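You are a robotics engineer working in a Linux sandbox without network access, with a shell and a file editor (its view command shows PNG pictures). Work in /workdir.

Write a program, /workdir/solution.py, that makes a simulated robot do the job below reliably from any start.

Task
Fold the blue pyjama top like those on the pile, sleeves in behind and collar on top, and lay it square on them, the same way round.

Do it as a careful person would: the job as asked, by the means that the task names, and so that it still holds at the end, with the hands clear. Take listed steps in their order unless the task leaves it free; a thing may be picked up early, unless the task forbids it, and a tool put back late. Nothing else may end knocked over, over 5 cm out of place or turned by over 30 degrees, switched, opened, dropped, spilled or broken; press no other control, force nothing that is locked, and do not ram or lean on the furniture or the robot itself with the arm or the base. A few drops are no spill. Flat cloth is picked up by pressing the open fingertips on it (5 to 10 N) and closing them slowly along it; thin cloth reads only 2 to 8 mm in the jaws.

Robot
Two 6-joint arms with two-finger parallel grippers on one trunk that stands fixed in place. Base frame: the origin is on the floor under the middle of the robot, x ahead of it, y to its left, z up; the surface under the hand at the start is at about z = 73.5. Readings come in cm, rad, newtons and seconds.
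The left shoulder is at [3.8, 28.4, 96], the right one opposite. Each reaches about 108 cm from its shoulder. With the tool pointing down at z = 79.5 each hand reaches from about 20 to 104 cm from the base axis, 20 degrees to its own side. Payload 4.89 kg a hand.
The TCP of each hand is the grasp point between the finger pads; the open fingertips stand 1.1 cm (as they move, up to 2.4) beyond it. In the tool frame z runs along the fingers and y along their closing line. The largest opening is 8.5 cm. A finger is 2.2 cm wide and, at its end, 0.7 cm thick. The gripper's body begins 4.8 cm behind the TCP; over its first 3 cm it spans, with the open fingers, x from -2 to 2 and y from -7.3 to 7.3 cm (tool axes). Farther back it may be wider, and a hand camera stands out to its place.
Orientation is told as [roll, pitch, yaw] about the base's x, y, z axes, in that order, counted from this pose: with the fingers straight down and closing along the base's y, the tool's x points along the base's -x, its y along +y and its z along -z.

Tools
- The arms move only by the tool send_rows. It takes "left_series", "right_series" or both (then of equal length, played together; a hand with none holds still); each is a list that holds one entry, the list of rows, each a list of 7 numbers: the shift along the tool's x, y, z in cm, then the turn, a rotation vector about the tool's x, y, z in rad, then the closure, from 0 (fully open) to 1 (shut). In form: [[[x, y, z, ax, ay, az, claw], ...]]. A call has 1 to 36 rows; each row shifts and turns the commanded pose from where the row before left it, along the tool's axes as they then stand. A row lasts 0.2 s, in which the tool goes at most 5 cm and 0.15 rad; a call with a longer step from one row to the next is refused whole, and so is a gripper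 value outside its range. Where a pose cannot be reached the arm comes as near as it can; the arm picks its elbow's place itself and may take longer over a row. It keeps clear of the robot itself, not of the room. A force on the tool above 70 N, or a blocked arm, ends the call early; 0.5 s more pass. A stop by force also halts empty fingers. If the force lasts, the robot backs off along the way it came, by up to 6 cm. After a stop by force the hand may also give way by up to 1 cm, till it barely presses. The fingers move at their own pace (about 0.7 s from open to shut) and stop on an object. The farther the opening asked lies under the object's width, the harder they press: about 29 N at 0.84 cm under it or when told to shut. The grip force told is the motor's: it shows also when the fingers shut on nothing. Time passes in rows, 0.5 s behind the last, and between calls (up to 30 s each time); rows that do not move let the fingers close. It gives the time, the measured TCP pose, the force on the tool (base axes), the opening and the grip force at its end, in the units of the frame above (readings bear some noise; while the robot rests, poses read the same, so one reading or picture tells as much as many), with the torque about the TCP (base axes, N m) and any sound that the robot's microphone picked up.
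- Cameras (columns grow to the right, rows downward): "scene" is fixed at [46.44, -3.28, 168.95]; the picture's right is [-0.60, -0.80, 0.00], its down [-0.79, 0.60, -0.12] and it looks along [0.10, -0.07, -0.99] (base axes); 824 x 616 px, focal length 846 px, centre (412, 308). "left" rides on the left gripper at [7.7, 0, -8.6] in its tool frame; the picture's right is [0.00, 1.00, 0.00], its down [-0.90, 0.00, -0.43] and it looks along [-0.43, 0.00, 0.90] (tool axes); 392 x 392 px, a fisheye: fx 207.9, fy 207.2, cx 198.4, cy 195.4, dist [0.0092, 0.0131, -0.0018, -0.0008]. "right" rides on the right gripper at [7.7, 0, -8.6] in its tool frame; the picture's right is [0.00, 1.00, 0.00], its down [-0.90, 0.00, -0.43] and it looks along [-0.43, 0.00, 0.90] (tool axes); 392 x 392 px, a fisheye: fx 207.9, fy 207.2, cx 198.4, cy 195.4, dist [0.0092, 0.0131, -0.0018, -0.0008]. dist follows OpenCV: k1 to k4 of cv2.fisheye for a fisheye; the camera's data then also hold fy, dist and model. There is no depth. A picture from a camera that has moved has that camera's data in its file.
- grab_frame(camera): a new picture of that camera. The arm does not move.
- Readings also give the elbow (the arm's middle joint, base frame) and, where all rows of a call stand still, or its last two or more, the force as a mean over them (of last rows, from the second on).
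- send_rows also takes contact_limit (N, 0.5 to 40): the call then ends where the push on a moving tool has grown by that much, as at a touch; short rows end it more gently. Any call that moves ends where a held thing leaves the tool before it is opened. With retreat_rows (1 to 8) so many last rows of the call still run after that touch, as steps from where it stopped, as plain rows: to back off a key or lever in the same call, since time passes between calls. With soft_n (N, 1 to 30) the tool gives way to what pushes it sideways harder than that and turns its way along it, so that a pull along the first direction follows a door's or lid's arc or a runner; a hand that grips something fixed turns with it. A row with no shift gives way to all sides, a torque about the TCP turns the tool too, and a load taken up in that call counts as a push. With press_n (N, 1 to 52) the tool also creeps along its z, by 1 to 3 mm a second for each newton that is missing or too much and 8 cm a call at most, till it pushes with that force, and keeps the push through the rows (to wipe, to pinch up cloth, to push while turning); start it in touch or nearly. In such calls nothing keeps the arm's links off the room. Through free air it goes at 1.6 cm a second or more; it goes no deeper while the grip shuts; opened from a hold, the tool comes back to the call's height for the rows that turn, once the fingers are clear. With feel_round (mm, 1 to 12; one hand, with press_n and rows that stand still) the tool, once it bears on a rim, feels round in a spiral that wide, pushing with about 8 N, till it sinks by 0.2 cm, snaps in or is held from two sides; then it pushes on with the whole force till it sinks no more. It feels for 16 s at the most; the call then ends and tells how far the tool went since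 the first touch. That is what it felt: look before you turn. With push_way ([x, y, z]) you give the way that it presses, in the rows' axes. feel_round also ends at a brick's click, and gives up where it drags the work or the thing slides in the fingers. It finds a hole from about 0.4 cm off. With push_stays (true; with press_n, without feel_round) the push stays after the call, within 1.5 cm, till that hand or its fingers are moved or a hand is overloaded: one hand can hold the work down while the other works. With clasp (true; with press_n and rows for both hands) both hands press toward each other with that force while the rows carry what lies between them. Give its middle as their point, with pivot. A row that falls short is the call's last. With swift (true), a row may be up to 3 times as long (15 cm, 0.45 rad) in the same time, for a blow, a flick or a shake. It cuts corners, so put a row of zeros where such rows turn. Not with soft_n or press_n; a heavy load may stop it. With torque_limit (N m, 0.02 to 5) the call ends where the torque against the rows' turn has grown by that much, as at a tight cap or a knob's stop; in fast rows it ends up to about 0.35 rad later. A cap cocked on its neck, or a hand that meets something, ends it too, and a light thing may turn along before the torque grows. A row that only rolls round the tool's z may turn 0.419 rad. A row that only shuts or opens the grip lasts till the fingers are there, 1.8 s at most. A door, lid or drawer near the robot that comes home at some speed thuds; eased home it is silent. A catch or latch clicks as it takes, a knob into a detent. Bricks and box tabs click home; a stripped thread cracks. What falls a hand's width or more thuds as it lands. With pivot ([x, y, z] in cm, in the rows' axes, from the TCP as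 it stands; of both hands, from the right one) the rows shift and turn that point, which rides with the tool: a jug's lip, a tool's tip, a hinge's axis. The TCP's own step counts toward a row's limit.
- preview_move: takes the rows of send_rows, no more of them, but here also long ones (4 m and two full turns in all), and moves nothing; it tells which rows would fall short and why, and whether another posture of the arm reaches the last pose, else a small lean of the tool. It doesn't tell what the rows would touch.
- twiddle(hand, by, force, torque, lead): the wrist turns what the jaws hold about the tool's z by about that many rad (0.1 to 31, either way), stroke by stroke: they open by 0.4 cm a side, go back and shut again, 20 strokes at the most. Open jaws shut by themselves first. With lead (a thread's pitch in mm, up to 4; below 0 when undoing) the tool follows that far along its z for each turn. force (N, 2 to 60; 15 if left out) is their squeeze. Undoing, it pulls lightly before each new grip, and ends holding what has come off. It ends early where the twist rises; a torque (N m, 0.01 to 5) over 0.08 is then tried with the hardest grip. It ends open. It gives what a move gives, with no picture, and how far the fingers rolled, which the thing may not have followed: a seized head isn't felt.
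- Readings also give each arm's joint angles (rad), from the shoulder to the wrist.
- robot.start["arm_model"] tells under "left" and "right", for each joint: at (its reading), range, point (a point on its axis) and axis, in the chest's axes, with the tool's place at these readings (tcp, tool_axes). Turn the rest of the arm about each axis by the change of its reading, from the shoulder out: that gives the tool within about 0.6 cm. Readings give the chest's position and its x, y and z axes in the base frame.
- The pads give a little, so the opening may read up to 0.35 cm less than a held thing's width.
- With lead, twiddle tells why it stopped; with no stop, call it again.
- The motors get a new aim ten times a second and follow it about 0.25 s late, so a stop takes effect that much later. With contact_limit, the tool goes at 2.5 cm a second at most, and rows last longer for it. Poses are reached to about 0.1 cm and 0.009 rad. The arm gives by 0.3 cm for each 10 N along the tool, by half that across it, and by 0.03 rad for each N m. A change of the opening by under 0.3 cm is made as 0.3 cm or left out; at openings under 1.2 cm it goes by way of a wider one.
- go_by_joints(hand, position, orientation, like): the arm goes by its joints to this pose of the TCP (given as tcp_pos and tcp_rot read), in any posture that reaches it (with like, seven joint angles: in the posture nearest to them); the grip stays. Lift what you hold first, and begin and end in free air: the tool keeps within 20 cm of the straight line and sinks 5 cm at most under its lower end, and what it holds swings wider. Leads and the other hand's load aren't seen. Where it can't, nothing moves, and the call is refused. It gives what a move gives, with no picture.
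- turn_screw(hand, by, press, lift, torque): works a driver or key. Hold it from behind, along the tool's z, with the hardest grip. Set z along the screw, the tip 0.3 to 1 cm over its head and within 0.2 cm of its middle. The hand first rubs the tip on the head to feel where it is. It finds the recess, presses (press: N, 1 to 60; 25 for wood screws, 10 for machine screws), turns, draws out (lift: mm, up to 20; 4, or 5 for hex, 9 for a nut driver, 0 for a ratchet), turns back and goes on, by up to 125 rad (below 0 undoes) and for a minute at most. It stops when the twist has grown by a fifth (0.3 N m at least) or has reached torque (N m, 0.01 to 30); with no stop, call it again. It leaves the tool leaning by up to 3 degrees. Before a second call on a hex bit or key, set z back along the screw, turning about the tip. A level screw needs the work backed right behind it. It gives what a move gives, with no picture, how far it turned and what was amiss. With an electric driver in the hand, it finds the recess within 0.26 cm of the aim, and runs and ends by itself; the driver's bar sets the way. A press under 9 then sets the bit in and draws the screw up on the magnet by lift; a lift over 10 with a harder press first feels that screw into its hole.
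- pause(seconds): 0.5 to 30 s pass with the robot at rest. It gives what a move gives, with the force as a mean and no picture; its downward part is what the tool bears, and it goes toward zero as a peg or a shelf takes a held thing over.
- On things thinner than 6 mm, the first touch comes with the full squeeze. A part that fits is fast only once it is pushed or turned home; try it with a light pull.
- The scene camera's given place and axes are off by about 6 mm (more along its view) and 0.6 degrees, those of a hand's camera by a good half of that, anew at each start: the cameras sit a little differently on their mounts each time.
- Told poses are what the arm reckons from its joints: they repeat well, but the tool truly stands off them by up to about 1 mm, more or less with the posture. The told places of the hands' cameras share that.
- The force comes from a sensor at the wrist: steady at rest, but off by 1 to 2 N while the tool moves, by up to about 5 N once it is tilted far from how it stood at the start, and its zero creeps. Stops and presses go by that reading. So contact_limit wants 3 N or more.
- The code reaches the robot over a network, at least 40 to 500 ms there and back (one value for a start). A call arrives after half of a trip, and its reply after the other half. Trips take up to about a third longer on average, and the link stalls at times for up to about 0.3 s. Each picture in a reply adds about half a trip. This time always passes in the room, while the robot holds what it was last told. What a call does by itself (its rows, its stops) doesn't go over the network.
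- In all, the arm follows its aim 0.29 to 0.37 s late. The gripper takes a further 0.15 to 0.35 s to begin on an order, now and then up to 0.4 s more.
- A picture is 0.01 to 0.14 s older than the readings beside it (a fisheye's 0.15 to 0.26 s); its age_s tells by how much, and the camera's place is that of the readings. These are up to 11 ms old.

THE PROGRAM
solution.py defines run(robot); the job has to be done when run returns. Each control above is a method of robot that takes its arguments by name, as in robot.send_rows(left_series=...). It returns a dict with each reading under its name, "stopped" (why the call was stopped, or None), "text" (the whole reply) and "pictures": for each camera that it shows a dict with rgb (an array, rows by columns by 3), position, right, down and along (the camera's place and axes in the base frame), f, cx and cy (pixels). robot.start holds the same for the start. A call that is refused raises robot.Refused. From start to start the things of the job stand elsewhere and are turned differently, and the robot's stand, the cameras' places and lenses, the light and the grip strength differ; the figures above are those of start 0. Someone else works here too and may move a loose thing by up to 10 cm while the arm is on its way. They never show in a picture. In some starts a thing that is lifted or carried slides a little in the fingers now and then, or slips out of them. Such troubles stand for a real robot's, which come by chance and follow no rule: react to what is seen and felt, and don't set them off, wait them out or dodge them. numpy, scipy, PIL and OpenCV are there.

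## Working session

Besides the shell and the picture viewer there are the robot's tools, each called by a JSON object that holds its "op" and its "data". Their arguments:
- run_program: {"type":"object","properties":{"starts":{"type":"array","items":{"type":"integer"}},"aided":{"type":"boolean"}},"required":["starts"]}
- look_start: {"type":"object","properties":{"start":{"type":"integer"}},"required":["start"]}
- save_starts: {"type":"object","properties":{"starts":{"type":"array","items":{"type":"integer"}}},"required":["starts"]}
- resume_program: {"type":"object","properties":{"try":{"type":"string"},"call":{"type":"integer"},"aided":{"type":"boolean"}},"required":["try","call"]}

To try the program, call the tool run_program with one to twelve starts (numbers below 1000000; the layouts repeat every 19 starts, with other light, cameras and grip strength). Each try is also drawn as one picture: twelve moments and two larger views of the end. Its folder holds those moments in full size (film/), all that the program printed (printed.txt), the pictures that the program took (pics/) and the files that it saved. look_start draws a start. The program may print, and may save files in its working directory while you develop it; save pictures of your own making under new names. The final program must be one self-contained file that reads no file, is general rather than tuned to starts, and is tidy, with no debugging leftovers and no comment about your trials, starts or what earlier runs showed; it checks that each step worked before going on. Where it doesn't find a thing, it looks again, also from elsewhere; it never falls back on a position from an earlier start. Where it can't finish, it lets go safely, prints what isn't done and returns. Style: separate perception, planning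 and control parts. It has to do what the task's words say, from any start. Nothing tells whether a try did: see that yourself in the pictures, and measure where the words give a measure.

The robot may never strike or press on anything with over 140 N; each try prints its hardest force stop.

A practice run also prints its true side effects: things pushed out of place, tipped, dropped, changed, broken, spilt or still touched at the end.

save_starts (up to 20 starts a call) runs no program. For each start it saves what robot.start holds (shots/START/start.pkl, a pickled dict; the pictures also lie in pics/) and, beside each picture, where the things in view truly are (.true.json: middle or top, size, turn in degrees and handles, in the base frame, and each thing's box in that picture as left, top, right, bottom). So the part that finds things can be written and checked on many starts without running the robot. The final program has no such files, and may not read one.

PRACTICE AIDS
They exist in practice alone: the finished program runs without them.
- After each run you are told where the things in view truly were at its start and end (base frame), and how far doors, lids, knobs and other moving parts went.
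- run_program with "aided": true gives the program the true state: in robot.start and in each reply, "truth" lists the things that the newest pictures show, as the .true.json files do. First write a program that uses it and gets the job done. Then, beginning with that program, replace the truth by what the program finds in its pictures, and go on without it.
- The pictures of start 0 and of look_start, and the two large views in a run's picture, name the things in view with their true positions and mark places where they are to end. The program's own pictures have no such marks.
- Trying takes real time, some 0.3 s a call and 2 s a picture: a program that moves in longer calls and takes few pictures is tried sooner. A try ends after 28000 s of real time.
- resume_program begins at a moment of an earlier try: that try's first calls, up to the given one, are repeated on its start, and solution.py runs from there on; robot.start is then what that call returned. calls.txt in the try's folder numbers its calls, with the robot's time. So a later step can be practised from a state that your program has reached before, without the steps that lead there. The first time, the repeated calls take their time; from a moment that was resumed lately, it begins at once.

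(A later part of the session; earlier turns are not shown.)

```bash
cd /workdir/dev; cat c_plan.py
```

```text
# --------------------------------------------------------------------------- planning

class Grip:
    """A pinch: the fingers stand `opening` apart round `spot` and close along `closing`.

    The hand follows by `sweep` while they close, so that the finger ahead can stay where it is.
    """

    def __init__(self, spot, closing, opening=3.2, sweep=0.0, lean=UPRIGHT, height=0.0):
        self.spot, self.closing = np.array(spot[:2], float), unit(closing)
        self.opening, self.sweep, self.lean, self.height = opening, sweep, np.array(lean, float), height
        self.held = self.spot + self.closing * sweep

    def twisted(self, angle):
        closing = direction(heading(self.closing) + angle)
        return Grip(self.held - closing * self.sweep, closing, self.opening, self.sweep, self.lean, self.height)


class Stroke:
    """A grip and the way points after it: (xy, z, turn since the pinch, the lean that suits the cloth best)."""

    def __init__(self, grip, way):
        self.grip = grip
        self.way = [(grip.held, TOUCH_Z + 0.2 + grip.height, 0.0, grip.lean)] + list(way)


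def shortage(room):
    """A cost that is nil with 3 cm of room or more, and steep with none."""
    return 0.04 * excess(3.0 - room) ** 2 + 30.0 * excess(0.5 - room)


class Room:
    """Checks poses against the arms' reach, each other and the furniture, and picks hands and leans."""

    LEANS = np.array([[0.0, 0.0]] + [r * direction(a) for r, n in ((0.25, 8), (0.5, 12), (0.75, 12))
                                     for a in np.arange(n) * 2 * np.pi / n])
    TILTS = np.array([0.0, 0.15, -0.15, 0.3, -0.3, 0.45, -0.45, 0.6, -0.6])
    TRUNK = Block(Frame((-20, 0), (1, 0)).rectangle(37, 42), 80.0)

    def __init__(self, start):
        self.arms = {hand: ArmModel(start, hand) for hand in HANDS}
        self.table, self.things, self.surroundings, self.pile = None, [], [], None

    def furnish(self, table):
        """Takes note of the things on the table, and keeps off what may stand behind it and beside its far half."""
        self.table = table
        self.things = [Block(polygon, TABLE_Z + 4.8) for polygon in table.things]
        behind = Frame((table.far + 1, 0), (1, 0)).rectangle(50, 400)
        beside = Frame((table.near + 35, table.left + 52), (1, 0)).rectangle(100, 100)
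        self.surroundings = [Block(behind, 300.0), Block(beside, TABLE_Z + 40)]

    def _free(self, hand, poses):
        room, tails, heads = links = self.arms[hand].links(poses)
        points = tails[:, :, None] + (heads - tails)[:, :, None] * np.linspace(0, 1, 5)[:, None]
        over_table = np.delete(points[..., 2].min(2) - TABLE_Z - ArmModel.RADII, ArmModel.FINGERS, axis=1)
        room = np.minimum(room, over_table.min(1) - 1.0)
        for block in [self.TRUNK] + self.things + self.surroundings + ([self.pile.block] if self.pile else []):
            room = np.minimum(room, (block.gap(points).min(2) - ArmModel.RADII).min(1))
        return room, links

    def margin(self, paths):
        """The least room, in cm, along both hands' lists of poses; below 0 the move cannot be made."""
        rows = densify(paths, step=4.0, turn=0.25)
        (a, one), (b, two) = (self._free(hand, rows[hand]) for hand in HANDS)
        return float(min(a.min(), b.min(), link_gap(one, two).min() - 2.5))

    def fits(self, hand, wish):
        return self._free(hand, wish)[0][0] > 0.5

    def eased(self, hand, wish):
        """The pose itself, or the one with the nearest lean that leaves the arm room."""
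        poses = np.array([wish] + [changed(wish, lean=lean) for lean in self.LEANS])
        return poses[np.argmin(((poses - wish) ** 2).sum(1) + shortage(self._free(hand, poses)[0]))]

    def viewpoint(self, hand, spot, height, yaw=0.0, slant=0.0):
        """A pose within reach from which the hand's camera looks down on `spot`, or at it from one side."""
        base = self.arms[hand].base[:2]
        out = spot + 0.12 * height * direction(yaw) - base
        lean = min(0.4, excess(np.linalg.norm(out) - 74.0) / 35)
        place = base + unit(out) * np.clip(np.linalg.norm(out), 34.0, 74.0 + 22 * lean)
        aside = perp(unit(out))
        return self.eased(hand, pose(place + height * np.sin(slant) * aside, TABLE_Z + height * np.cos(slant), yaw,
                                     slant * aside - lean * unit(out), JAW))

    def _options(self, hand, grip, point, yaw, pinching):
        """The poses that may serve at one way point, with their costs and the arm's links."""
        xy, z, turn, wish = point
        leans = np.vstack([wish, self.LEANS])
        if pinching:
            leans = np.outer(self.TILTS, perp(grip.closing)) + np.clip(wish @ grip.closing, -0.1, 0.1) * grip.closing
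        poses = np.array([pose(xy, z, yaw + turn, lean, pinching * (grip.opening + 2 * grip.sweep)) for lean in leans])
        if z < TABLE_Z + 11:
            slant = np.linalg.norm(leans, axis=1)
            poses[:, :2] += TIP * np.sinc(slant / np.pi)[:, None] * leans
            poses[:, 2] -= TIP * (1 - np.cos(slant)) - 0.9 * np.sin(slant)
        room, links = self._free(hand, poses)
        cost = ((leans - wish) ** 2).sum(1) + shortage(room)
        best = np.argsort(cost)[:16]
        return poses[best], cost[best], [part[best] for part in links]

    def _cheapest(self, options):
        """The best leans along the way, given both hands' options at each way point, by dynamic programming."""
        total, trails, before = None, None, None
        for (lp, lc, ll), (rp, rc, rl) in zip(options["left"], options["right"]):
            i, j = np.indices((len(lp), len(rp))).reshape(2, -1)
            cost = lc[i] + rc[j] + shortage(link_gap([a[i] for a in ll], [a[j] for a in rl]) - 2.5)
            leans = np.hstack([lp[i, 4:6], rp[j, 4:6]])
            if total is None:
                total, trails = cost, [[pair] for pair in zip(lp[i], rp[j])]
            else:
                steps = total + 0.5 * ((leans[:, None] - before) ** 2).sum(-1)
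                total = cost + steps.min(1)
                trails = [trails[k] + [pair] for k, pair in zip(steps.argmin(1), zip(lp[i], rp[j]))]
            before = leans
        trail = trails[int(total.argmin())]
        return float(total.min()), {hand: [pair[k] for pair in trail] for k, hand in enumerate(HANDS)}

    def _choices(self, hand, stroke, twists):
        """The few cheapest ways for one hand to do a stroke, each as (grip, options at the way points)."""
        found = []
        for twist in twists:
            grip = stroke.grip.twisted(twist)
            for yaw in heading(grip.closing) + np.pi * (np.arange(-2, 2) + 0.5):
                way = [self._options(hand, grip, point, yaw, i == 0) for i, point in enumerate(stroke.way)]
                found.append((sum(options[1][0] for options in way) + abs(twist), grip, way))
        found.sort(key=lambda choice: choice[0])
        return [choice[1:] for choice in found[:1 + min(len(twists), 3)] if choice[0] < 30]

    def _best(self, strokes, twists):
        idle = {h: [(PARKED[h][None], np.zeros(1), self.arms[h].links(PARKED[h]))] * len(strokes[0].way) for h in HANDS}
        best, plan = np.inf, None
        for order in itertools.permutations(HANDS, len(strokes)):
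            for choice in itertools.product(*(self._choices(hand, stroke, twists) for hand, stroke in zip(order, strokes))):
                cost, paths = self._cheapest({**idle, **{hand: way for hand, (_, way) in zip(order, choice)}})
                cost += 0.01 * sum(abs(path[0][3]) for path in paths.values())
                cost += sum(distance(grip.closing, stroke.grip.closing) for (grip, _), stroke in zip(choice, strokes))
                if cost < best and self.margin(paths) > 0:
                    best, plan = cost, {hand: (grip, paths[hand]) for hand, (grip, _) in zip(order, choice)}
        print("PLAN twists %d cost %.2f" % (len(twists), best))  #DEV
        return best, plan

    def assign(self, strokes):
        """Returns {hand: (grip, poses)} for one or two strokes at once, or None; cramped grips are turned."""
        found = self._best(strokes, [0.0])
        if found[0] > 6.0:
            found = min(found, self._best(strokes, [0.0, 0.45, -0.45, 0.9, -0.9]), key=lambda f: f[0])
        return found[1]

    def strain(self, points):
        """For each hand, a rough cost of working at these points, too near to its shoulder or too far."""
        spans = np.array([np.linalg.norm(points - self.arms[hand].base[:2], axis=-1) for hand in HANDS])
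        return 0.04 * excess(33.0 - spans) ** 2 + 0.025 * excess(spans - 81.0) ** 2

    def crowding(self, points, wish):
        """A cost for cloth at these points coming nearer than `wish` to the things on the table."""
        return sum(excess(wish - block.beside(points).min()) ** 2 for block in self.things)

    def unfitness(self, frame, pairs, clearance=5.0):
        """A cost for the top lying flat in this frame, with both hands at work at each pair of its places."""
        cloth = frame.at(*rim(PATTERN).T)
        strain = self.strain(frame.at(*np.moveaxis(np.array(pairs, float), -1, 0)))
        return (np.minimum(strain[0, :, 0] + strain[1, :, 1], strain[0, :, 1] + strain[1, :, 0]).sum()
                + 3.0 * self.crowding(cloth, 1.0) + 0.03 * self.crowding(cloth, 5.0)
                + 0.5 * excess(clearance - self.pile.block.beside(cloth).min()) ** 2
                + excess(max(self.table.near + 0.5, 23.0) - cloth[:, 0].min()) ** 2
                + excess(cloth[:, 1].max() + 1.0 - self.table.left) ** 2)


def landing(site):
    """Where the top is first laid flat: so far to the right of the site as a sleeve needs to roll out."""
    return Frame(site.at(0.0, -12.0), site.up)


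def choose_site(room):
    """The frame in which the top is to lie while it is folded: clear of all else and within both hands' reach."""
    left, right, hem = [(3, 14), (32, 22)], [(3, -14), (32, -22)], [(2, 13), (2, -13)]
    folds = [left, right, [(40, 7.5), (40, -7.5)], [(1, 7.5), (1, -7.5)]]

    def cost(site):
        return (room.unfitness(site, folds) + room.unfitness(landing(site), [left, hem, [(33, 20), (33, -20)]], 0.0)
                + 0.004 * excess(46.0 - abs(site.at(10.0)[1] - room.pile.centre[1])) ** 2
                + 0.03 * excess(room.table.near + 6.0 - site.origin[0]) ** 2 + 4.0 * (heading(site.up) + 0.05) ** 2)

    return min((Frame((room.table.near + back, y), direction(angle)) for angle in (-0.3, -0.2, -0.1, 0.0, 0.1)
                for back in np.arange(-3.0, 15.0) for y in np.arange(-30.0, 15.0, 2.0)), key=cost)


def stages(room, site, up):
    """Frames to lay a top in whose collar points along `up`: landing and site, or a stage on the turn toward them."""
    turn = wrap(heading(site.up) - heading(up))
    if abs(turn) < 1.7:
        yield from (landing(site), site)
    middles = [site.at(22.0) + (x, y) for x in (-4, 0, 4) for y in range(-12, 25, 4)]
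    for part in (1.55, 1.2) if abs(turn) > 1.7 else (abs(turn) / 2,):
        ups = [direction(heading(up) + way * part) for way in (1, -1) if way * turn > 0 or abs(turn) > 2.8]
        frames = [Frame(middle - 22.0 * way, way) for middle in middles for way in ups]
        yield min(frames, key=lambda frame: room.unfitness(frame, [[(2, 13), (2, -13)], [(44, 13), (44, -13)]]))


def laying(grips, frame, first, last, drop, widths, squared=False):
    """Strokes that hang the cloth up between two grips at one station and lay it down toward another.

    The first grip ends on the frame's left; `widths` are the hands' distances as it hangs and as it is laid. With
    `squared` the fingers are turned to close along the way; else they turn with the line between them.
    """
    start, end, across = frame.at(first), frame.at(last), frame.across
    way, middle, between = unit(end - start), (grips[0].held + grips[1].held) / 2, grips[0].held - grips[1].held
    swing = wrap(heading(across) - heading(between))
    strokes = []
    for grip, side in zip(grips, (1, -1)):
        hung, out = np.outer(widths, side * across / 2)
        half = side * direction(heading(between) + swing / 2) * (np.linalg.norm(between) + widths[0]) / 4
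        turn = wrap(2 * (heading(way) - heading(grip.closing))) / 2 if squared else swing
        lean = way * (0.0 if squared else 0.3)
        strokes.append(Stroke(grip, [
            (grip.held + 0.15 * (start - middle), TOUCH_Z + 8, 0.0, grip.lean),
            ((middle + start) / 2 + half, TOUCH_Z + 0.7 * drop, turn / 2, UPRIGHT),
            (start - 2 * way + hung, TOUCH_Z + drop + 3, turn, UPRIGHT),
            (start + 3 * way + out, TOUCH_Z + drop - 3, turn, UPRIGHT),
            ((start + end) / 2 + out, TOUCH_Z + 0.42 * drop, turn, 0.6 * lean),
            (end - 5 * way + out, TOUCH_Z + 2.8, turn, lean),
            (end + out, TOUCH_Z + 0.8, turn, lean)]))
    return strokes


def loose_grip(shape, corner):
    """A grip at a loose corner, with the wrist leaning off the heap."""
    _, spot, closing, _ = corner
    return Grip(spot, closing, opening=3.6, lean=0.25 * perp(closing) * np.sign(perp(closing) @ (spot - shape.centre)))


def edge_grip(edge, inward, inset, height=0.0):
    """A grip whose outer finger comes in from beyond the edge, so that the edge lies between the pads."""
    return Grip(edge + inset * inward, inward, sweep=1.6, lean=-0.09 * inward, height=height)


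def heap_stretch(shape, pair, site, shift):
    """Strokes that hang a heap up by a pair of its corners and lay it down away from the robot."""
    grips = sorted((loose_grip(shape, corner) for corner in pair), key=lambda grip: -grip.spot @ site.across)
    apart = distance(grips[0].held, grips[1].held)
    return laying(grips, site, 2 + shift, 35 + shift, 33, (np.clip(apart, 20.0, 36.0), 41.0), squared=True)


def hem_lift(hem, turn_over, frame):
    """Strokes that hang the top up by the corners of its hem and lay it down in the frame, shoulders first."""
    axes, left, right = hem
    grips = [Grip(corner + 0.9 * axes.up - side * 1.7 * axes.across, axes.up) for corner, side in ((left, 1), (right, -1))]
    return laying(grips[::-1] if turn_over else grips, frame, 42, 1.9, 40, (26.5, 26.5))


def fetch(grip, site):
    """A stroke that lifts the top clear of what it lies on and lays it down across the site."""
    start, end = site.at(20.0, -14.0), site.at(20.0, 18.0)
    return Stroke(grip, [(grip.held, TOUCH_Z + 15, 0.0, UPRIGHT), (0.7 * grip.held + 0.3 * start, TOUCH_Z + 42, 0.0, UPRIGHT),
                         (start, TOUCH_Z + 40, 0.0, UPRIGHT), (end, TOUCH_Z + 2, 0.0, UPRIGHT)])


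def arc(start, end, heights, lean, arch, count, drift=UPRIGHT):
    """Way points of a fold: over an arch, as high as that share of its half span, while the wrist leans ahead."""
    rise = max(arch * distance(start, end) / 2, 2.5)
    return [((start + end) / 2 + (start - end) / 2 * np.cos(np.pi * u) + drift * min(1.0, 2 * u),
             TOUCH_Z + np.interp(u, (0, 1), heights) + rise * np.sin(np.pi * u), 0.0, unit(end - start) * lean * u)
            for u in np.arange(1, count + 1) / count]


def side_stations(table, shape, frame, side):
    """Where one side is taken: near the hem, but over the table, and at the tip of the sleeve."""
    return [max(3.0, table.near + 3.5 - frame.origin[0]), shape.sleeve_tip(frame, side)[0] + 0.3]


def side_grips(shape, frame, side, stations):
    return [edge_grip(shape.edge(frame.at(station), side * frame.across), -side * frame.across, 0.9) for station in stations]


def side_draw(top, side, stations, frame):
    """Strokes that draw the flat top by one side into the frame, which rolls the other sleeve out from under it."""
    strokes = []
    for grip in side_grips(top.shape, top.frame, side, stations):
        end = frame.at(*top.frame.of(grip.held))
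        strokes.append(Stroke(grip, [(0.8 * grip.held + 0.2 * end, TOUCH_Z + 1.5, 0.0, grip.lean),
                                     (end, TOUCH_Z + 0.9, 0.0, 3 * grip.lean)]))
    return strokes


def side_fold(shape, frame, side, width, stations):
    """Strokes that turn one side in, at these stations, so that it ends half of `width` from the middle line."""
    bulges = (0.5, 0.1) if side > 0 else (-0.3, -0.5)   # how far the fold ends beyond its line, at hem and sleeve
    strokes = []
    for grip in side_grips(shape, frame, side, stations):
        along, across = frame.of(grip.held)
        line = width / 2 - np.interp(along, (3, 32), bulges)
        strokes.append(Stroke(grip, arc(grip.held, frame.at(along, side * 2 * line - across), (0.3, 0.9), 0.6, 0.8, 4)))
    return strokes


def collar_fold(strip, length, nearest):
    """Strokes that bring the shoulders over the hem and leave a packet of that length.

    The lifted shoulders first draw the strip on till its hem lies at x = `nearest` or beyond.
    """
    frame, strokes = strip.frame, []
    drawn = excess(nearest - 1.2 - frame.at(strip.length - TOP_LENGTH)[0])
    for side in (1, -1):
        edge = strip.shape.edge(frame.at(strip.length / 2, side * (strip.width / 2 - 1.8)), frame.up)
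        grip = edge_grip(edge, -frame.up, 1.5, height=0.2)
        along, across = frame.of(grip.held)
        start, end = frame.at(np.array([along, 2 * (strip.length - length) - along - 2.6]) + drawn, across)
        lift = [(place, TOUCH_Z + 10, 0.0, UPRIGHT) for place in (grip.held, start)]
        strokes.append(Stroke(grip, lift + arc(start, end, (0.5, 1.8), 0.7, 0.6, 6, 0.4 * side * frame.across)[1:]))
    return strokes


class Tow:
    """Ways to draw a folded top by a corner of its fold from the table onto the pile.

    It follows the hand like a trailer, the more closely the higher the corner is held.
    """

    GATHER = 1.35       # how much cloth the pinch draws toward the corner
    RAISED = 10.5       # how high over the pile the corner is held, so that the packet does not push it

    def __init__(self, room, packet, goal):
        self.room, self.packet, self.goal = room, packet, goal
        self.corner = np.array([1.6, 2.0 - packet.width / 2])
        self.lever = heading(self.corner - (packet.length / 2 + 0.5, 0.0))
        self.first, self.last = (heading(frame.up) + self.lever for frame in (packet.frame, goal))

    def _track(self, veer, lead_in, lead_out, straight):
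        """The hand's places, heights and ways along a Bezier curve and a line, and the packet's headings."""
        pile, last = self.room.pile, direction(self.last)
        start, end = self.packet.frame.at(*self.corner), self.goal.at(*self.corner) - self.GATHER * last
        knots = [start, start + lead_in * direction(self.first + veer), end - (straight + lead_out) * last, end - straight * last]
        u = np.linspace(0, 1, 41)[:, None]
        curve = np.vstack([np.hstack([(1 - u) ** 3, 3 * u * (1 - u) ** 2, 3 * u ** 2 * (1 - u), u ** 3]) @ knots, end])
        run = np.r_[0, np.cumsum(np.linalg.norm(np.diff(curve, axis=0), axis=1))]
        to_go = np.linspace(run[-1], 0, int(run[-1]) + 2)
        places = np.column_stack([np.interp(run[-1] - to_go, run, column) for column in curve.T])
        raised = np.maximum(np.interp(pile.block.beside(places), (4, 12), (1, 0)), np.interp(to_go, (42, 52), (1, 0)))
        heights = np.interp(raised, (0, 1), (TOUCH_Z + 1.5, pile.top + TIP + self.RAISED))
        heights = np.minimum(heights, pile.top + TIP + 1.2 + 0.62 * to_go)
        ways, headings = np.arctan2(*np.gradient(places, axis=0).T[::-1]), [self.first]
        for way, bar in zip(ways[1:], np.interp((heights - TOUCH_Z) ** 2, (0, 215), (21.0, 8.0))):
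            headings.append(headings[-1] + np.sin(way - headings[-1]) / bar)
        return places, heights, ways, np.array(headings)

    def _cost(self, places, heights, ways, headings):
        """Sharp turns buckle the packet; it should run straight as it climbs the pile, and touch nothing else."""
        room, packet = self.room, self.packet
        outline = rim(Frame((0, 0), (1, 0)).rectangle(packet.length, packet.width), 3) - self.corner
        up = direction(headings - self.lever).T[:, None]
        cloth = places[:, None] + outline[:, :1] * up + outline[:, 1:] * up[..., ::-1] * (-1, 1)
        skew = np.abs(wrap(ways - headings))
        early = room.pile.block.beside(cloth[heights < TOUCH_Z + 6].reshape(-1, 2)).min(initial=9.0)
        span = np.linalg.norm(places - room.arms["right"].base[:2], axis=1)
        return (2.0 * (excess(skew - 0.85) ** 2).sum() + 0.05 * (skew ** 2).sum() + 2.0 * (skew[-30:] ** 2).sum()
                + 0.02 * (excess(span - 86.0) ** 2 + excess(33.0 - span) ** 2).sum()
                + room.crowding(cloth, 1.5) + 0.3 * excess(1.5 - early) ** 2
                + excess(cloth[..., 0].max() + 2.0 - room.table.far) ** 2 + 0.01 * len(places))

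    def climbs(self):
        """The best few strokes."""
        shapes = itertools.product((0.0, -0.3, -0.6, -0.9, -1.2), (12, 22, 34, 46), (8, 14, 22, 32), (20, 26, 32, 40))
        grip = Grip(self.packet.frame.at(*self.corner), -direction(self.first), opening=4.5, height=0.3)
        for track in sorted((self._track(*shape) for shape in shapes), key=lambda track: self._cost(*track))[:12]:
            places, heights, _, headings = track
            print("TOW cost %.2f n %d" % (self._cost(*track), len(places)), np.degrees(wrap(headings[::-1][0:56:7] - self.last)), "lever %.1f" % np.degrees(wrap(self.lever + np.pi)))  #DEV
            self.dev = track  #DEV
            picks = np.linspace(0, len(places) - 1, len(places) // 6 + 2).astype(int)[1:]
            yield Stroke(grip, [(places[i], heights[i], headings[i] - self.first, 0.6 * direction(headings[i])) for i in picks])
```

```bash
cd /workdir/dev; cat d_ctl.py e_job.py
```

```text
# --------------------------------------------------------------------------- control

class Arms:
    """Moves both hands along poses, and pinches, carries and lets go of cloth."""

    def __init__(self, robot, room):
        self.robot, self.room = robot, room
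        self.reading = robot.start
        self.mount = {hand: None for hand in HANDS}
        self.aim = {hand: pose((0, 0), 0, gap=min(self.opening(hand), JAW)) for hand in HANDS}
        self.aim = {hand: self.measured(hand) for hand in HANDS}

    def measured(self, hand):
        axes = Rotation.from_euler("xyz", self.reading[hand + "_tcp_rot"]).as_matrix()
        lean = unit(axes[:2, 2]) * np.arccos(np.clip(axes[2, 2], -1, 1))
        upright = Rotation.from_rotvec([lean[1], -lean[0], 0]).as_matrix() @ axes
        yaw = self.aim[hand][3] + wrap(heading(upright[:2, 0]) - self.aim[hand][3])
        place = self.reading[hand + "_tcp_pos"]
        return pose(place, place[2], yaw, lean, self.aim[hand][6])

    def opening(self, hand):
        return float(self.reading[hand + "_finger_gap"])

    def force(self, hand):
        return np.array(self.reading.get(hand + "_mean force", self.reading[hand + "_force"]), float)

    def holds(self, hands):
        return all(0.1 < self.opening(hand) < 2.5 for hand in hands)

    def picture(self, hand):
        self.last_frame = self.robot.grab_frame(camera=hand)  #DEV
        return Camera(self.last_frame["pictures"][hand], self.mount[hand])  #DEV
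        return Camera(self.robot.grab_frame(camera=hand)["pictures"][hand], self.mount[hand])

    def _send(self, rows, **options):
        """Plays rows of poses in one call and tells whether the hands got to the last ones."""
        series = {}
        for hand, poses in rows.items():
            chain = np.vstack([self.aim[hand], poses])
            axes = tool_axes(chain)
            shifts = np.einsum("nij,ni->nj", axes[:-1], np.diff(chain[:, :3], axis=0))
            turns = Rotation.from_matrix(axes[:-1].transpose(0, 2, 1) @ axes[1:]).as_rotvec()
            closure = np.clip(1 - chain[1:, 6:] / JAW, 0, 1)
            series[hand + "_series"] = [np.hstack([shifts, turns, closure]).tolist()]
        self.reading = self.robot.send_rows(**series, **options)
        arrived = not self.reading["stopped"]
        for hand, poses in rows.items():
            self.aim[hand] = poses[-1].copy()
            actual = self.measured(hand)
            there = distance(actual[:3], poses[-1][:3]) < 0.8 and distance(actual[3:6], poses[-1][3:6]) < 0.1
            arrived &= there
            if not there or self.reading["stopped"] or options or self.force(hand)[2] < 3:
                self.aim[hand] = actual
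        LOG(self, rows, arrived, options)  #DEV
        return arrived

    def follow(self, paths, step=4.8, settle=0):
        """Moves the given hands through their lists of poses; tells whether they got to the end."""
        rows = densify({hand: [self.aim[hand]] + list(path) for hand, path in paths.items()}, step)
        rows = {hand: np.vstack([r] + [r[-1]] * settle) for hand, r in rows.items()}
        count = len(next(iter(rows.values())))
        return all(self._send({hand: r[i:i + 36] for hand, r in rows.items()}) for i in range(0, count, 36))

    def _route(self, goals):
        """Paths to the goals over everything on the table; where need be, one hand waits or goes aside."""
        lifted, above = ({h: self.room.eased(h, changed(p[h], z=max(p[h][2], TABLE_Z + 15))) for h in HANDS}
                         for p in (self.aim, goals))
        stages = {"n": lifted, "g": above, "p": PARKED}
        best = None
        for route in ("", "gn", "ng", "pn pg", "np gp", "pp", "pn pp pg", "np pp gp", "pn pp gp", "np pp pg"):
            paths = {h: [lifted[h]] + [stages[stop[k]][h] for stop in route.split()] + [above[h]]
                     for k, h in enumerate(HANDS)}
            margin = self.room.margin(paths)
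            if best is None or margin > best[0] + 0.3:
                best = margin, paths
            if margin > 0.5:
                break
        return {hand: best[1][hand] + [goals[hand]] for hand in HANDS}

    def travel(self, goals, settle=0):
        """Takes empty hands to their goals; a hand with none is parked."""
        goals = {**PARKED, **goals}
        if not (self.follow(self._route(goals), settle=settle) or self.follow(self._route(goals), settle=settle)):
            raise Missed("an arm did not get to its place")

    def hover(self, plan):
        """Brings the open fingers over their grips."""
        self.travel({hand: self._raised(hand, self._opened(*part), 7.0) for hand, part in plan.items()}, settle=1)

    @staticmethod
    def _opened(grip, poses):
        return changed(poses[0], xy=poses[0][:2] - grip.closing * grip.sweep, gap=grip.opening)

    def _raised(self, hand, start, by):
        return self.room.eased(hand, changed(start, z=start[2] + by))

    def pinch(self, plan):
        """Presses the open fingertips on the cloth and closes them along it; an empty hand tries farther in."""
        starts = {hand: self._opened(*part) for hand, part in plan.items()}
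        empty = list(plan)
        for _ in range(3):
            self.follow({hand: [changed(starts[hand], z=starts[hand][2] + 2), starts[hand]] for hand in empty})
            for _ in range(3):
                self._send({hand: np.array([self.aim[hand]] * 3) for hand in empty}, press_n=7.0)
                if min(self.force(hand)[2] for hand in empty) > 4.0:
                    break
            rows = {}
            for hand in empty:
                grip, start = plan[hand][0], self.aim[hand]
                shut = changed(start, xy=start[:2] + grip.closing * grip.sweep, gap=0.0)
                rows[hand] = np.array([(start + shut) / 2 if grip.sweep else start, shut])
            self._send(rows, press_n=7.0)
            empty = [hand for hand in empty if not self.holds([hand])]
            if not empty:
                return
            self.follow({hand: [changed(self.aim[hand], z=self.aim[hand][2] + 2)] for hand in empty})
            for hand in empty:
                starts[hand][:2] += 0.7 * plan[hand][0].closing
            self.follow({hand: [changed(starts[hand], z=starts[hand][2] + 2)] for hand in empty}, settle=2)
        self.let_go()
        raise Missed("the fingers did not take up the cloth")

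    def carry(self, paths, step=4.0):
        """Takes the cloth along the paths, from their second poses on; tells whether all hands still hold it.

        If one hand loses the cloth early, the other takes it back; if late, the other goes on.
        """
        lead = max(paths)
        ahead = list(range(1, len(paths[lead])))
        for _ in range(4):
            if self.follow({hand: [changed(path[i], gap=0.0) for i in ahead] for hand, path in paths.items()}, step):
                break
            if not any(self.holds([hand]) for hand in paths):
                break
            nearest = min(ahead, key=lambda i: distance(paths[lead][i][:3], self.aim[lead][:3]))
            if not self.holds(paths) and 0 < nearest < 0.4 * len(paths[lead]):
                ahead = list(range(nearest - 1, -1, -1))
            else:
                ahead = ahead[ahead.index(nearest) + 1:] or ahead[-1:]
        return self.holds(paths)

    def stretch(self):
        """Moves the hands apart till the cloth between them is taut; returns how far apart they then are."""
        apart = unit((self.aim["left"] - self.aim["right"])[:2])
        ways = {"left": apart / 2, "right": -apart / 2}
        for _ in range(14):
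            width = distance(self.aim["left"][:2], self.aim["right"][:2])
            pull = (self.force("right") - self.force("left"))[:2] @ apart / 2
            if pull > 2.2 or width > 46.0 or not self.holds(HANDS):
                break
            step = 3.6 if pull < 0.9 and width < 34.0 else 2.6 if pull < 1.0 else 1.3
            self.follow({hand: [self.room.eased(hand, changed(p, xy=p[:2] + step * ways[hand]))]
                         for hand, p in self.aim.items()})
        return distance(self.aim["left"][:2], self.aim["right"][:2])

    def release(self, paths, opening=1.8):
        """Opens the fingers a little and draws them off the cloth, on along the way that they came."""
        opened, clear = {}, {}
        for hand, path in paths.items():
            now, onward = self.aim[hand], unit(path[-1][:2] - path[-2][:2])
            opened[hand] = changed(now, xy=now[:2] + onward * opening / 3, gap=opening)
            clear[hand] = changed(opened[hand], xy=opened[hand][:2] + onward)
            clear[hand][:3] -= 3.5 * tool_axes(now)[:, 2]
            if not self.room.fits(hand, clear[hand]):
                opened[hand], clear[hand] = changed(now, gap=opening), changed(now, z=now[2] + 3.5, gap=opening)
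        self.follow({hand: [p] for hand, p in opened.items()}, settle=1)
        self.follow({hand: [p] for hand, p in clear.items()}, step=2.0)

    def let_go(self):
        """Lowers whatever a hand still holds, opens the fingers and lifts them clear."""
        for hand in HANDS:
            if self.holds([hand]) and self.aim[hand][6] == 0 and self.aim[hand][2] > TOUCH_Z + 8:
                self.follow({hand: [self.room.eased(hand, changed(self.aim[hand], z=TOUCH_Z + 8))]})
        self.follow({hand: [changed(p, gap=max(p[6], 3.0))] for hand, p in self.aim.items()}, settle=2)
        self.follow({hand: [self._raised(hand, p, excess(TOUCH_Z + 8 - p[2]))] for hand, p in self.aim.items()})


# --------------------------------------------------------------------------- the job

class Eyes:
    """Takes the hands' cameras to where they see the table, the pile and the top."""

    STANDS = (((50, 5), (50, -58)), ((62, 20), (52, -85)), ((62, -8), (36, -92)))

    def __init__(self, arms, room):
        self.arms, self.room = arms, room
        self.where = None

    def look(self, spot, height, z, yaw=0.0, slant=0.0, hand="right"):
        self.arms.travel({hand: self.room.viewpoint(hand, spot, height, yaw, slant)}, settle=2)
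        return TopView(self.arms.picture(hand), z)

    def survey(self):
        """Finds the table with the things on it, the pile and the loose top."""
        cameras, places = [], []
        for stands in self.STANDS:
            self.arms.travel({hand: self.room.eased(hand, pose(xy, TABLE_Z + 48, gap=JAW))
                              for hand, xy in zip(HANDS, stands)}, settle=2)
            cameras += [self.arms.picture(hand) for hand in HANDS]
            try:
                self.room.furnish(Table(cameras))
            except Missed:
                continue
            for camera in cameras[-2:]:
                for shape in TopView(camera, TABLE_Z + 3).shapes(self.room.table.top(3.0)):
                    if shape.whole and all(distance(shape.centre, other.centre) > 12 for other in places):
                        places.append(shape)
            if len(places) >= 2 and any(self._measure_pile(shape.centre)
                                        for shape in sorted(places, key=squareness, reverse=True)):
                break
        else:
            raise Trouble("the pile and the loose top were not both found")
        self.where = max(places, key=lambda shape: (distance(shape.centre, self.room.pile.centre) > 15, shape.area)).centre
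        for polygon in self.room.table.things:
            spot = min(rim(polygon), key=lambda point: distance(point, self.where))
            hand = min(HANDS, key=lambda h: distance(self.room.arms[h].base[:2], spot))
            cameras.append(self.look(spot, 36, TABLE_Z, hand=hand).camera)
        self.room.furnish(Table(cameras))

    def _folded_top(self, spot, z, height=31, yaw=0.0, slant=0.0):
        view = self.look(spot, height, z, yaw, slant)
        shapes = [shape for shape in view.shapes() if looks_folded(shape) and distance(shape.centre, spot) < 15]
        return (view.camera, shapes[0]) if shapes else None

    def _measure_pile(self, spot):
        """Looks at the pile from several sides, which also tells its height and how the camera sits."""
        z = TABLE_Z + 3.4
        for _ in range(2):
            first = self._folded_top(spot, z)
            if first is None:
                return False
            spot, moon = first[1].centre, first[1].mark_places()[0]
            views = [self._folded_top(spot, z, 33, slant=slant) for slant in (0.5, -0.5)]
            views += [self._folded_top(spot - 6.0 * direction(yaw), z, yaw=yaw) for yaw in (-1.9, 1.3)]
            views = [view for view in views if view and distance(view[1].mark_places()[0], moon) < 2.0]
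            if len(views) >= 3:
                self.arms.mount["right"], z = triangulate(*zip(first, *views), z)
                print("MOUNT", len(views), self.arms.mount["right"] * [1, 1, 1, 57, 57, 57, 100], "%.2f" % z); pickle.dump([v[0].data for v in [first] + views], open("calib.pkl", "wb"))  #DEV
                break
        return self.check_pile(spot, z + 0.8)

    def check_pile(self, spot, top):
        """Measures where the pile lies now; tells whether it was found."""
        seen = self._folded_top(spot, top - 0.8)
        if seen:
            self.room.pile = Pile(seen[1], top)
            P = self.room.pile; print("PILE", P.centre, "%.1f" % np.degrees(heading(P.frame.up)), "%.1f x %.1f top %.1f" % (P.length, P.width, top), [(x["centre"], x.get("yaw")) for x in truth(self.arms.last_frame, "folded pyjama top")])  #DEV
        return seen is not None

    def pile_top(self):
        """The outline of the pile together with what lies on it."""
        pile = self.room.pile
        view = self.look(pile.centre, 34, pile.top + 1.5)
        shapes = [shape for shape in view.shapes() if pile.block.beside(shape.points).min() < 0]
        if not shapes:
            raise Trouble("the pile is not to be seen")
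        SEEN(self, view, shapes[0])  #DEV
        return shapes[0]

    def top(self, height=40, z=TABLE_Z + 0.3):
        """The outline of the loose top, looked for where it was last and then all over the table."""
        table, spot = self.room.table, self.where
        elsewhere = [np.array([table.near + 25, y]) for y in (-15, -50, 10, -80)]
        for attempt in range(7):
            view = self.look(spot, height + 2 * min(attempt, 3), z)
            shapes = [shape for shape in view.shapes(table.top(8.0) & ~self.room.pile.hidden(view)) if shape.area > 210]
            if shapes:
                shape = min(shapes, key=lambda s: distance(s.centre, spot))
                if shape.whole and distance(shape.centre, spot) < 12:
                    self.where = shape.centre
                    SEEN(self, view, shape)  #DEV
                    return shape
                spot = shape.centre
            elif elsewhere:
                spot = elsewhere.pop(0)
        raise Trouble("the loose top is not to be seen")


class Job:
    """Spreads the top face down, folds its sides in and its shoulders over, and draws it onto the pile."""

    def __init__(self, robot):
        self.room = Room(robot.start)
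        self.arms = Arms(robot, self.room)
        self.eyes = Eyes(self.arms, self.room)
        self.site, self.landing, self.last_held = None, None, []

    def take(self, shape, alternatives):
        """Pinches the cloth for the first list of strokes that the arms can do, and returns the hands' paths."""
        plan = next(filter(None, map(self.room.assign, alternatives)), None)
        if plan is None:
            raise OutOfReach("the arms cannot reach the cloth where they would have to")
        MARK(self.eyes, plan)  #DEV
        self.arms.hover(plan)
        hand = max(plan)
        if has_moved(shape, TopView(self.arms.picture(hand), shape.z, jaws_open=False), plan[hand][0].spot):
            raise Missed("the top has been moved")
        self.arms.pinch(plan)
        return {hand: poses for hand, (_, poses) in plan.items()}

    def move(self, shape, alternatives, opening=1.8):
        """Takes the cloth, carries it and lets go. A miss shows in the next look, so it is only reported."""
        try:
            paths = self.take(shape, alternatives)
        except Missed as reason:
            print("Trying again: %s." % reason)
            return False
        held = self.arms.carry(paths)
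        self.arms.release(paths, opening)
        return held

    def fetch(self, shape):
        """Brings the top to the landing with one hand."""
        corners = sorted(loose_corners(shape), key=lambda corner: -corner[3])
        self.move(shape, ([fetch(loose_grip(shape, corner), self.landing)] for corner in corners))
        self.eyes.where = self.landing.at(20.0)

    def stretch_out(self, shape):
        """Hangs the heap up by its two outermost corners, draws it taut and lays it down away from the robot."""
        pairs = outermost_pairs(shape, self.last_held)[:3]
        paths = self.take(shape, (heap_stretch(shape, pair, self.landing, shift) for pair in pairs for shift in (0, 5, -5)))
        self.arms.carry({hand: path[:4] for hand, path in paths.items()}, step=4.8)
        between = paths["left"][4][:2] - paths["right"][4][:2]
        wider = unit(between) * (self.arms.stretch() - np.linalg.norm(between)) / 2
        paths = {hand: [self.room.eased(hand, changed(p, xy=p[:2] + side * wider)) for p in paths[hand][3:]]
                 for hand, side in zip(HANDS, (1, -1))}
        self.arms.carry(paths)
        self.arms.release(paths)
        self.last_held, self.eyes.where = [path[-1][:2] for path in paths.values()], self.landing.at(20.0)

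    def lay_by_hem(self, top, hem):
        """Lifts the top by its hem and lays it down with its face below."""
        frames = stages(self.room, self.site, -hem[0].up if top.face_up() else hem[0].up)
        self.move(top.shape, (hem_lift(hem, top.face_up(), frame) for frame in frames))
        self.eyes.where = self.landing.at(21.0)

    def draw_aside(self, top, side):
        """Draws the flat top to the left into the site, or to the right back to the landing."""
        frame = self.site if side > 0 else self.landing
        self.move(top.shape, [side_draw(top, side, side_stations(self.room.table, top.shape, top.frame, side), frame)])
        self.eyes.where = frame.at(21.0)

    def lies_flat(self, top):
        """Whether it lies smooth and face down, in or near the site."""
        hanging = excess(self.room.table.near + 1.0 - top.frame.origin[0]) * 3
        along, across = self.site.of(top.frame.origin)
        print("FLAT", top.frame.origin, "%.2f" % heading(top.frame.up), "L %.1f w %.1f flat %.3f marks %d" % (top.length, top.width, top.flatness(), len(top.shape.marks)), top.shape.sleeve_tip(top.frame, 1), top.shape.sleeve_tip(top.frame, -1))  #DEV
        return (not top.shape.marks and top.flatness() > 0.85 and top.length > TOP_LENGTH - 1.8 - hanging
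                and top.frame.up @ self.site.up > 0.97 and abs(along) < 5.0 and -18.0 < across < 5.0)

    def spread(self):
        """Lays the top flat and face down in the site, with its sleeves out, and returns its measures."""
        expected, hem_lifts, returns = None, 0, 0
        for _ in range(18):
            shape = self.eyes.top()
            hem = find_hem(shape, expected)
            top = hem and Garment(shape, hem[0].up, 22.0)
            try:
                if top and self.lies_flat(top):
                    if self.site.of(top.frame.origin)[1] < -5.0:
                        self.draw_aside(top, 1)
                    elif (top.sleeves_out() and returns >= ALWAYS_BACK) or returns >= 2:
                        return top
                    else:
                        returns += 1
                        self.draw_aside(top, -1)
                elif top and hem_lifts < 3:
                    hem_lifts += 1
                    self.lay_by_hem(top, hem)
                else:
                    hem_lifts = 0
                    self.stretch_out(shape)
                expected = self.site.up
            except OutOfReach:
                self.fetch(shape)
            except Missed as reason:
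                print("Trying again: %s." % reason)
        raise Trouble("the top could not be spread flat")

    def fold_side(self, frame, shape, side):
        """Turns one side with its sleeve in, and returns the top's frame and outline after that."""
        width = self.room.pile.width
        for _ in range(4):
            stations = [station for station in side_stations(self.room.table, shape, frame, side)
                        if side * frame.of(shape.edge(frame.at(station), side * frame.across))[1] > width / 2 + 3.0]
            if not stations:
                return frame, shape
            self.move(shape, [side_fold(shape, frame, side, width, stations)])
            before, shape = shape, self.eyes.top()
            frame = followed(frame, before, shape, -side)
            print("SIDE", side, extents(frame.of(shape.points), np.arange(3, 40, 4), 0)[:, (side + 1) // 2])  #DEV
        raise Spoilt("a side does not stay folded in")

    def fold_over(self, frame, shape):
        """Brings the shoulders over the hem, and returns the packet."""
        for _ in range(3):
            strip = Garment(shape, frame.up, 34.0)
            print("STRIP", strip.frame.origin, "%.2f L %.1f w %.1f" % (heading(strip.frame.up), strip.length, strip.width))  #DEV
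            self.move(shape, [collar_fold(strip, self.room.pile.length + 0.5, max(self.room.table.near + 7.5, 33.0))])
            self.eyes.where = strip.frame.at(12.0)
            shape = self.eyes.top(30, TABLE_Z + 1.5)
            if np.ptp(frame.of(shape.points)[:, 0]) < 0.85 * TOP_LENGTH:
                packet = Packet(shape, -frame.up)
                print("PACKET", packet.frame.origin, "%.2f L %.1f w %.1f" % (heading(packet.frame.up), packet.length, packet.width), "marks", packet.marks.mean(0), packet.faults(self.room.pile))  #DEV
                return packet
            shape = self.eyes.top()
        raise Spoilt("the shoulders do not stay folded over")

    def fold(self):
        top = self.spread()
        frame, shape = top.frame, top.shape
        for side in (-1, 1):
            frame, shape = self.fold_side(frame, shape, side)
        return self.fold_over(frame, shape)

    def stack(self, packet):
        """Draws the packet onto the pile and sets it square."""
        self.eyes.check_pile(self.room.pile.centre, self.room.pile.top)
        pile = self.room.pile
        goal = Frame(pile.frame.at(-packet.length / 2), pile.frame.up)
        self.move(packet.shape, ([stroke] for stroke in Tow(self.room, packet, goal).climbs()), 2.4)
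        shape = self.eyes.pile_top()
        frame = packet.found_in(shape, goal.at(*packet.marks[0]))
        STACKED(self, packet, frame, goal, shape)  #DEV

    def run(self):
        self.eyes.survey()
        self.site = choose_site(self.room)
        self.landing = landing(self.site)
        T = self.room.table; print("SITE", self.site.origin, heading(self.site.up), "table", np.array([T.near, T.far, T.left]), [(t.min(0), t.max(0)) for t in T.things])  #DEV
        self.stack(self.fold())
        self.arms.travel({})


def run(robot):
    job = Job(robot)
    try:
        job.run()
    except (Trouble, robot.Refused) as reason:
        print("Not done: %s." % reason)
        job.arms.let_go()
```

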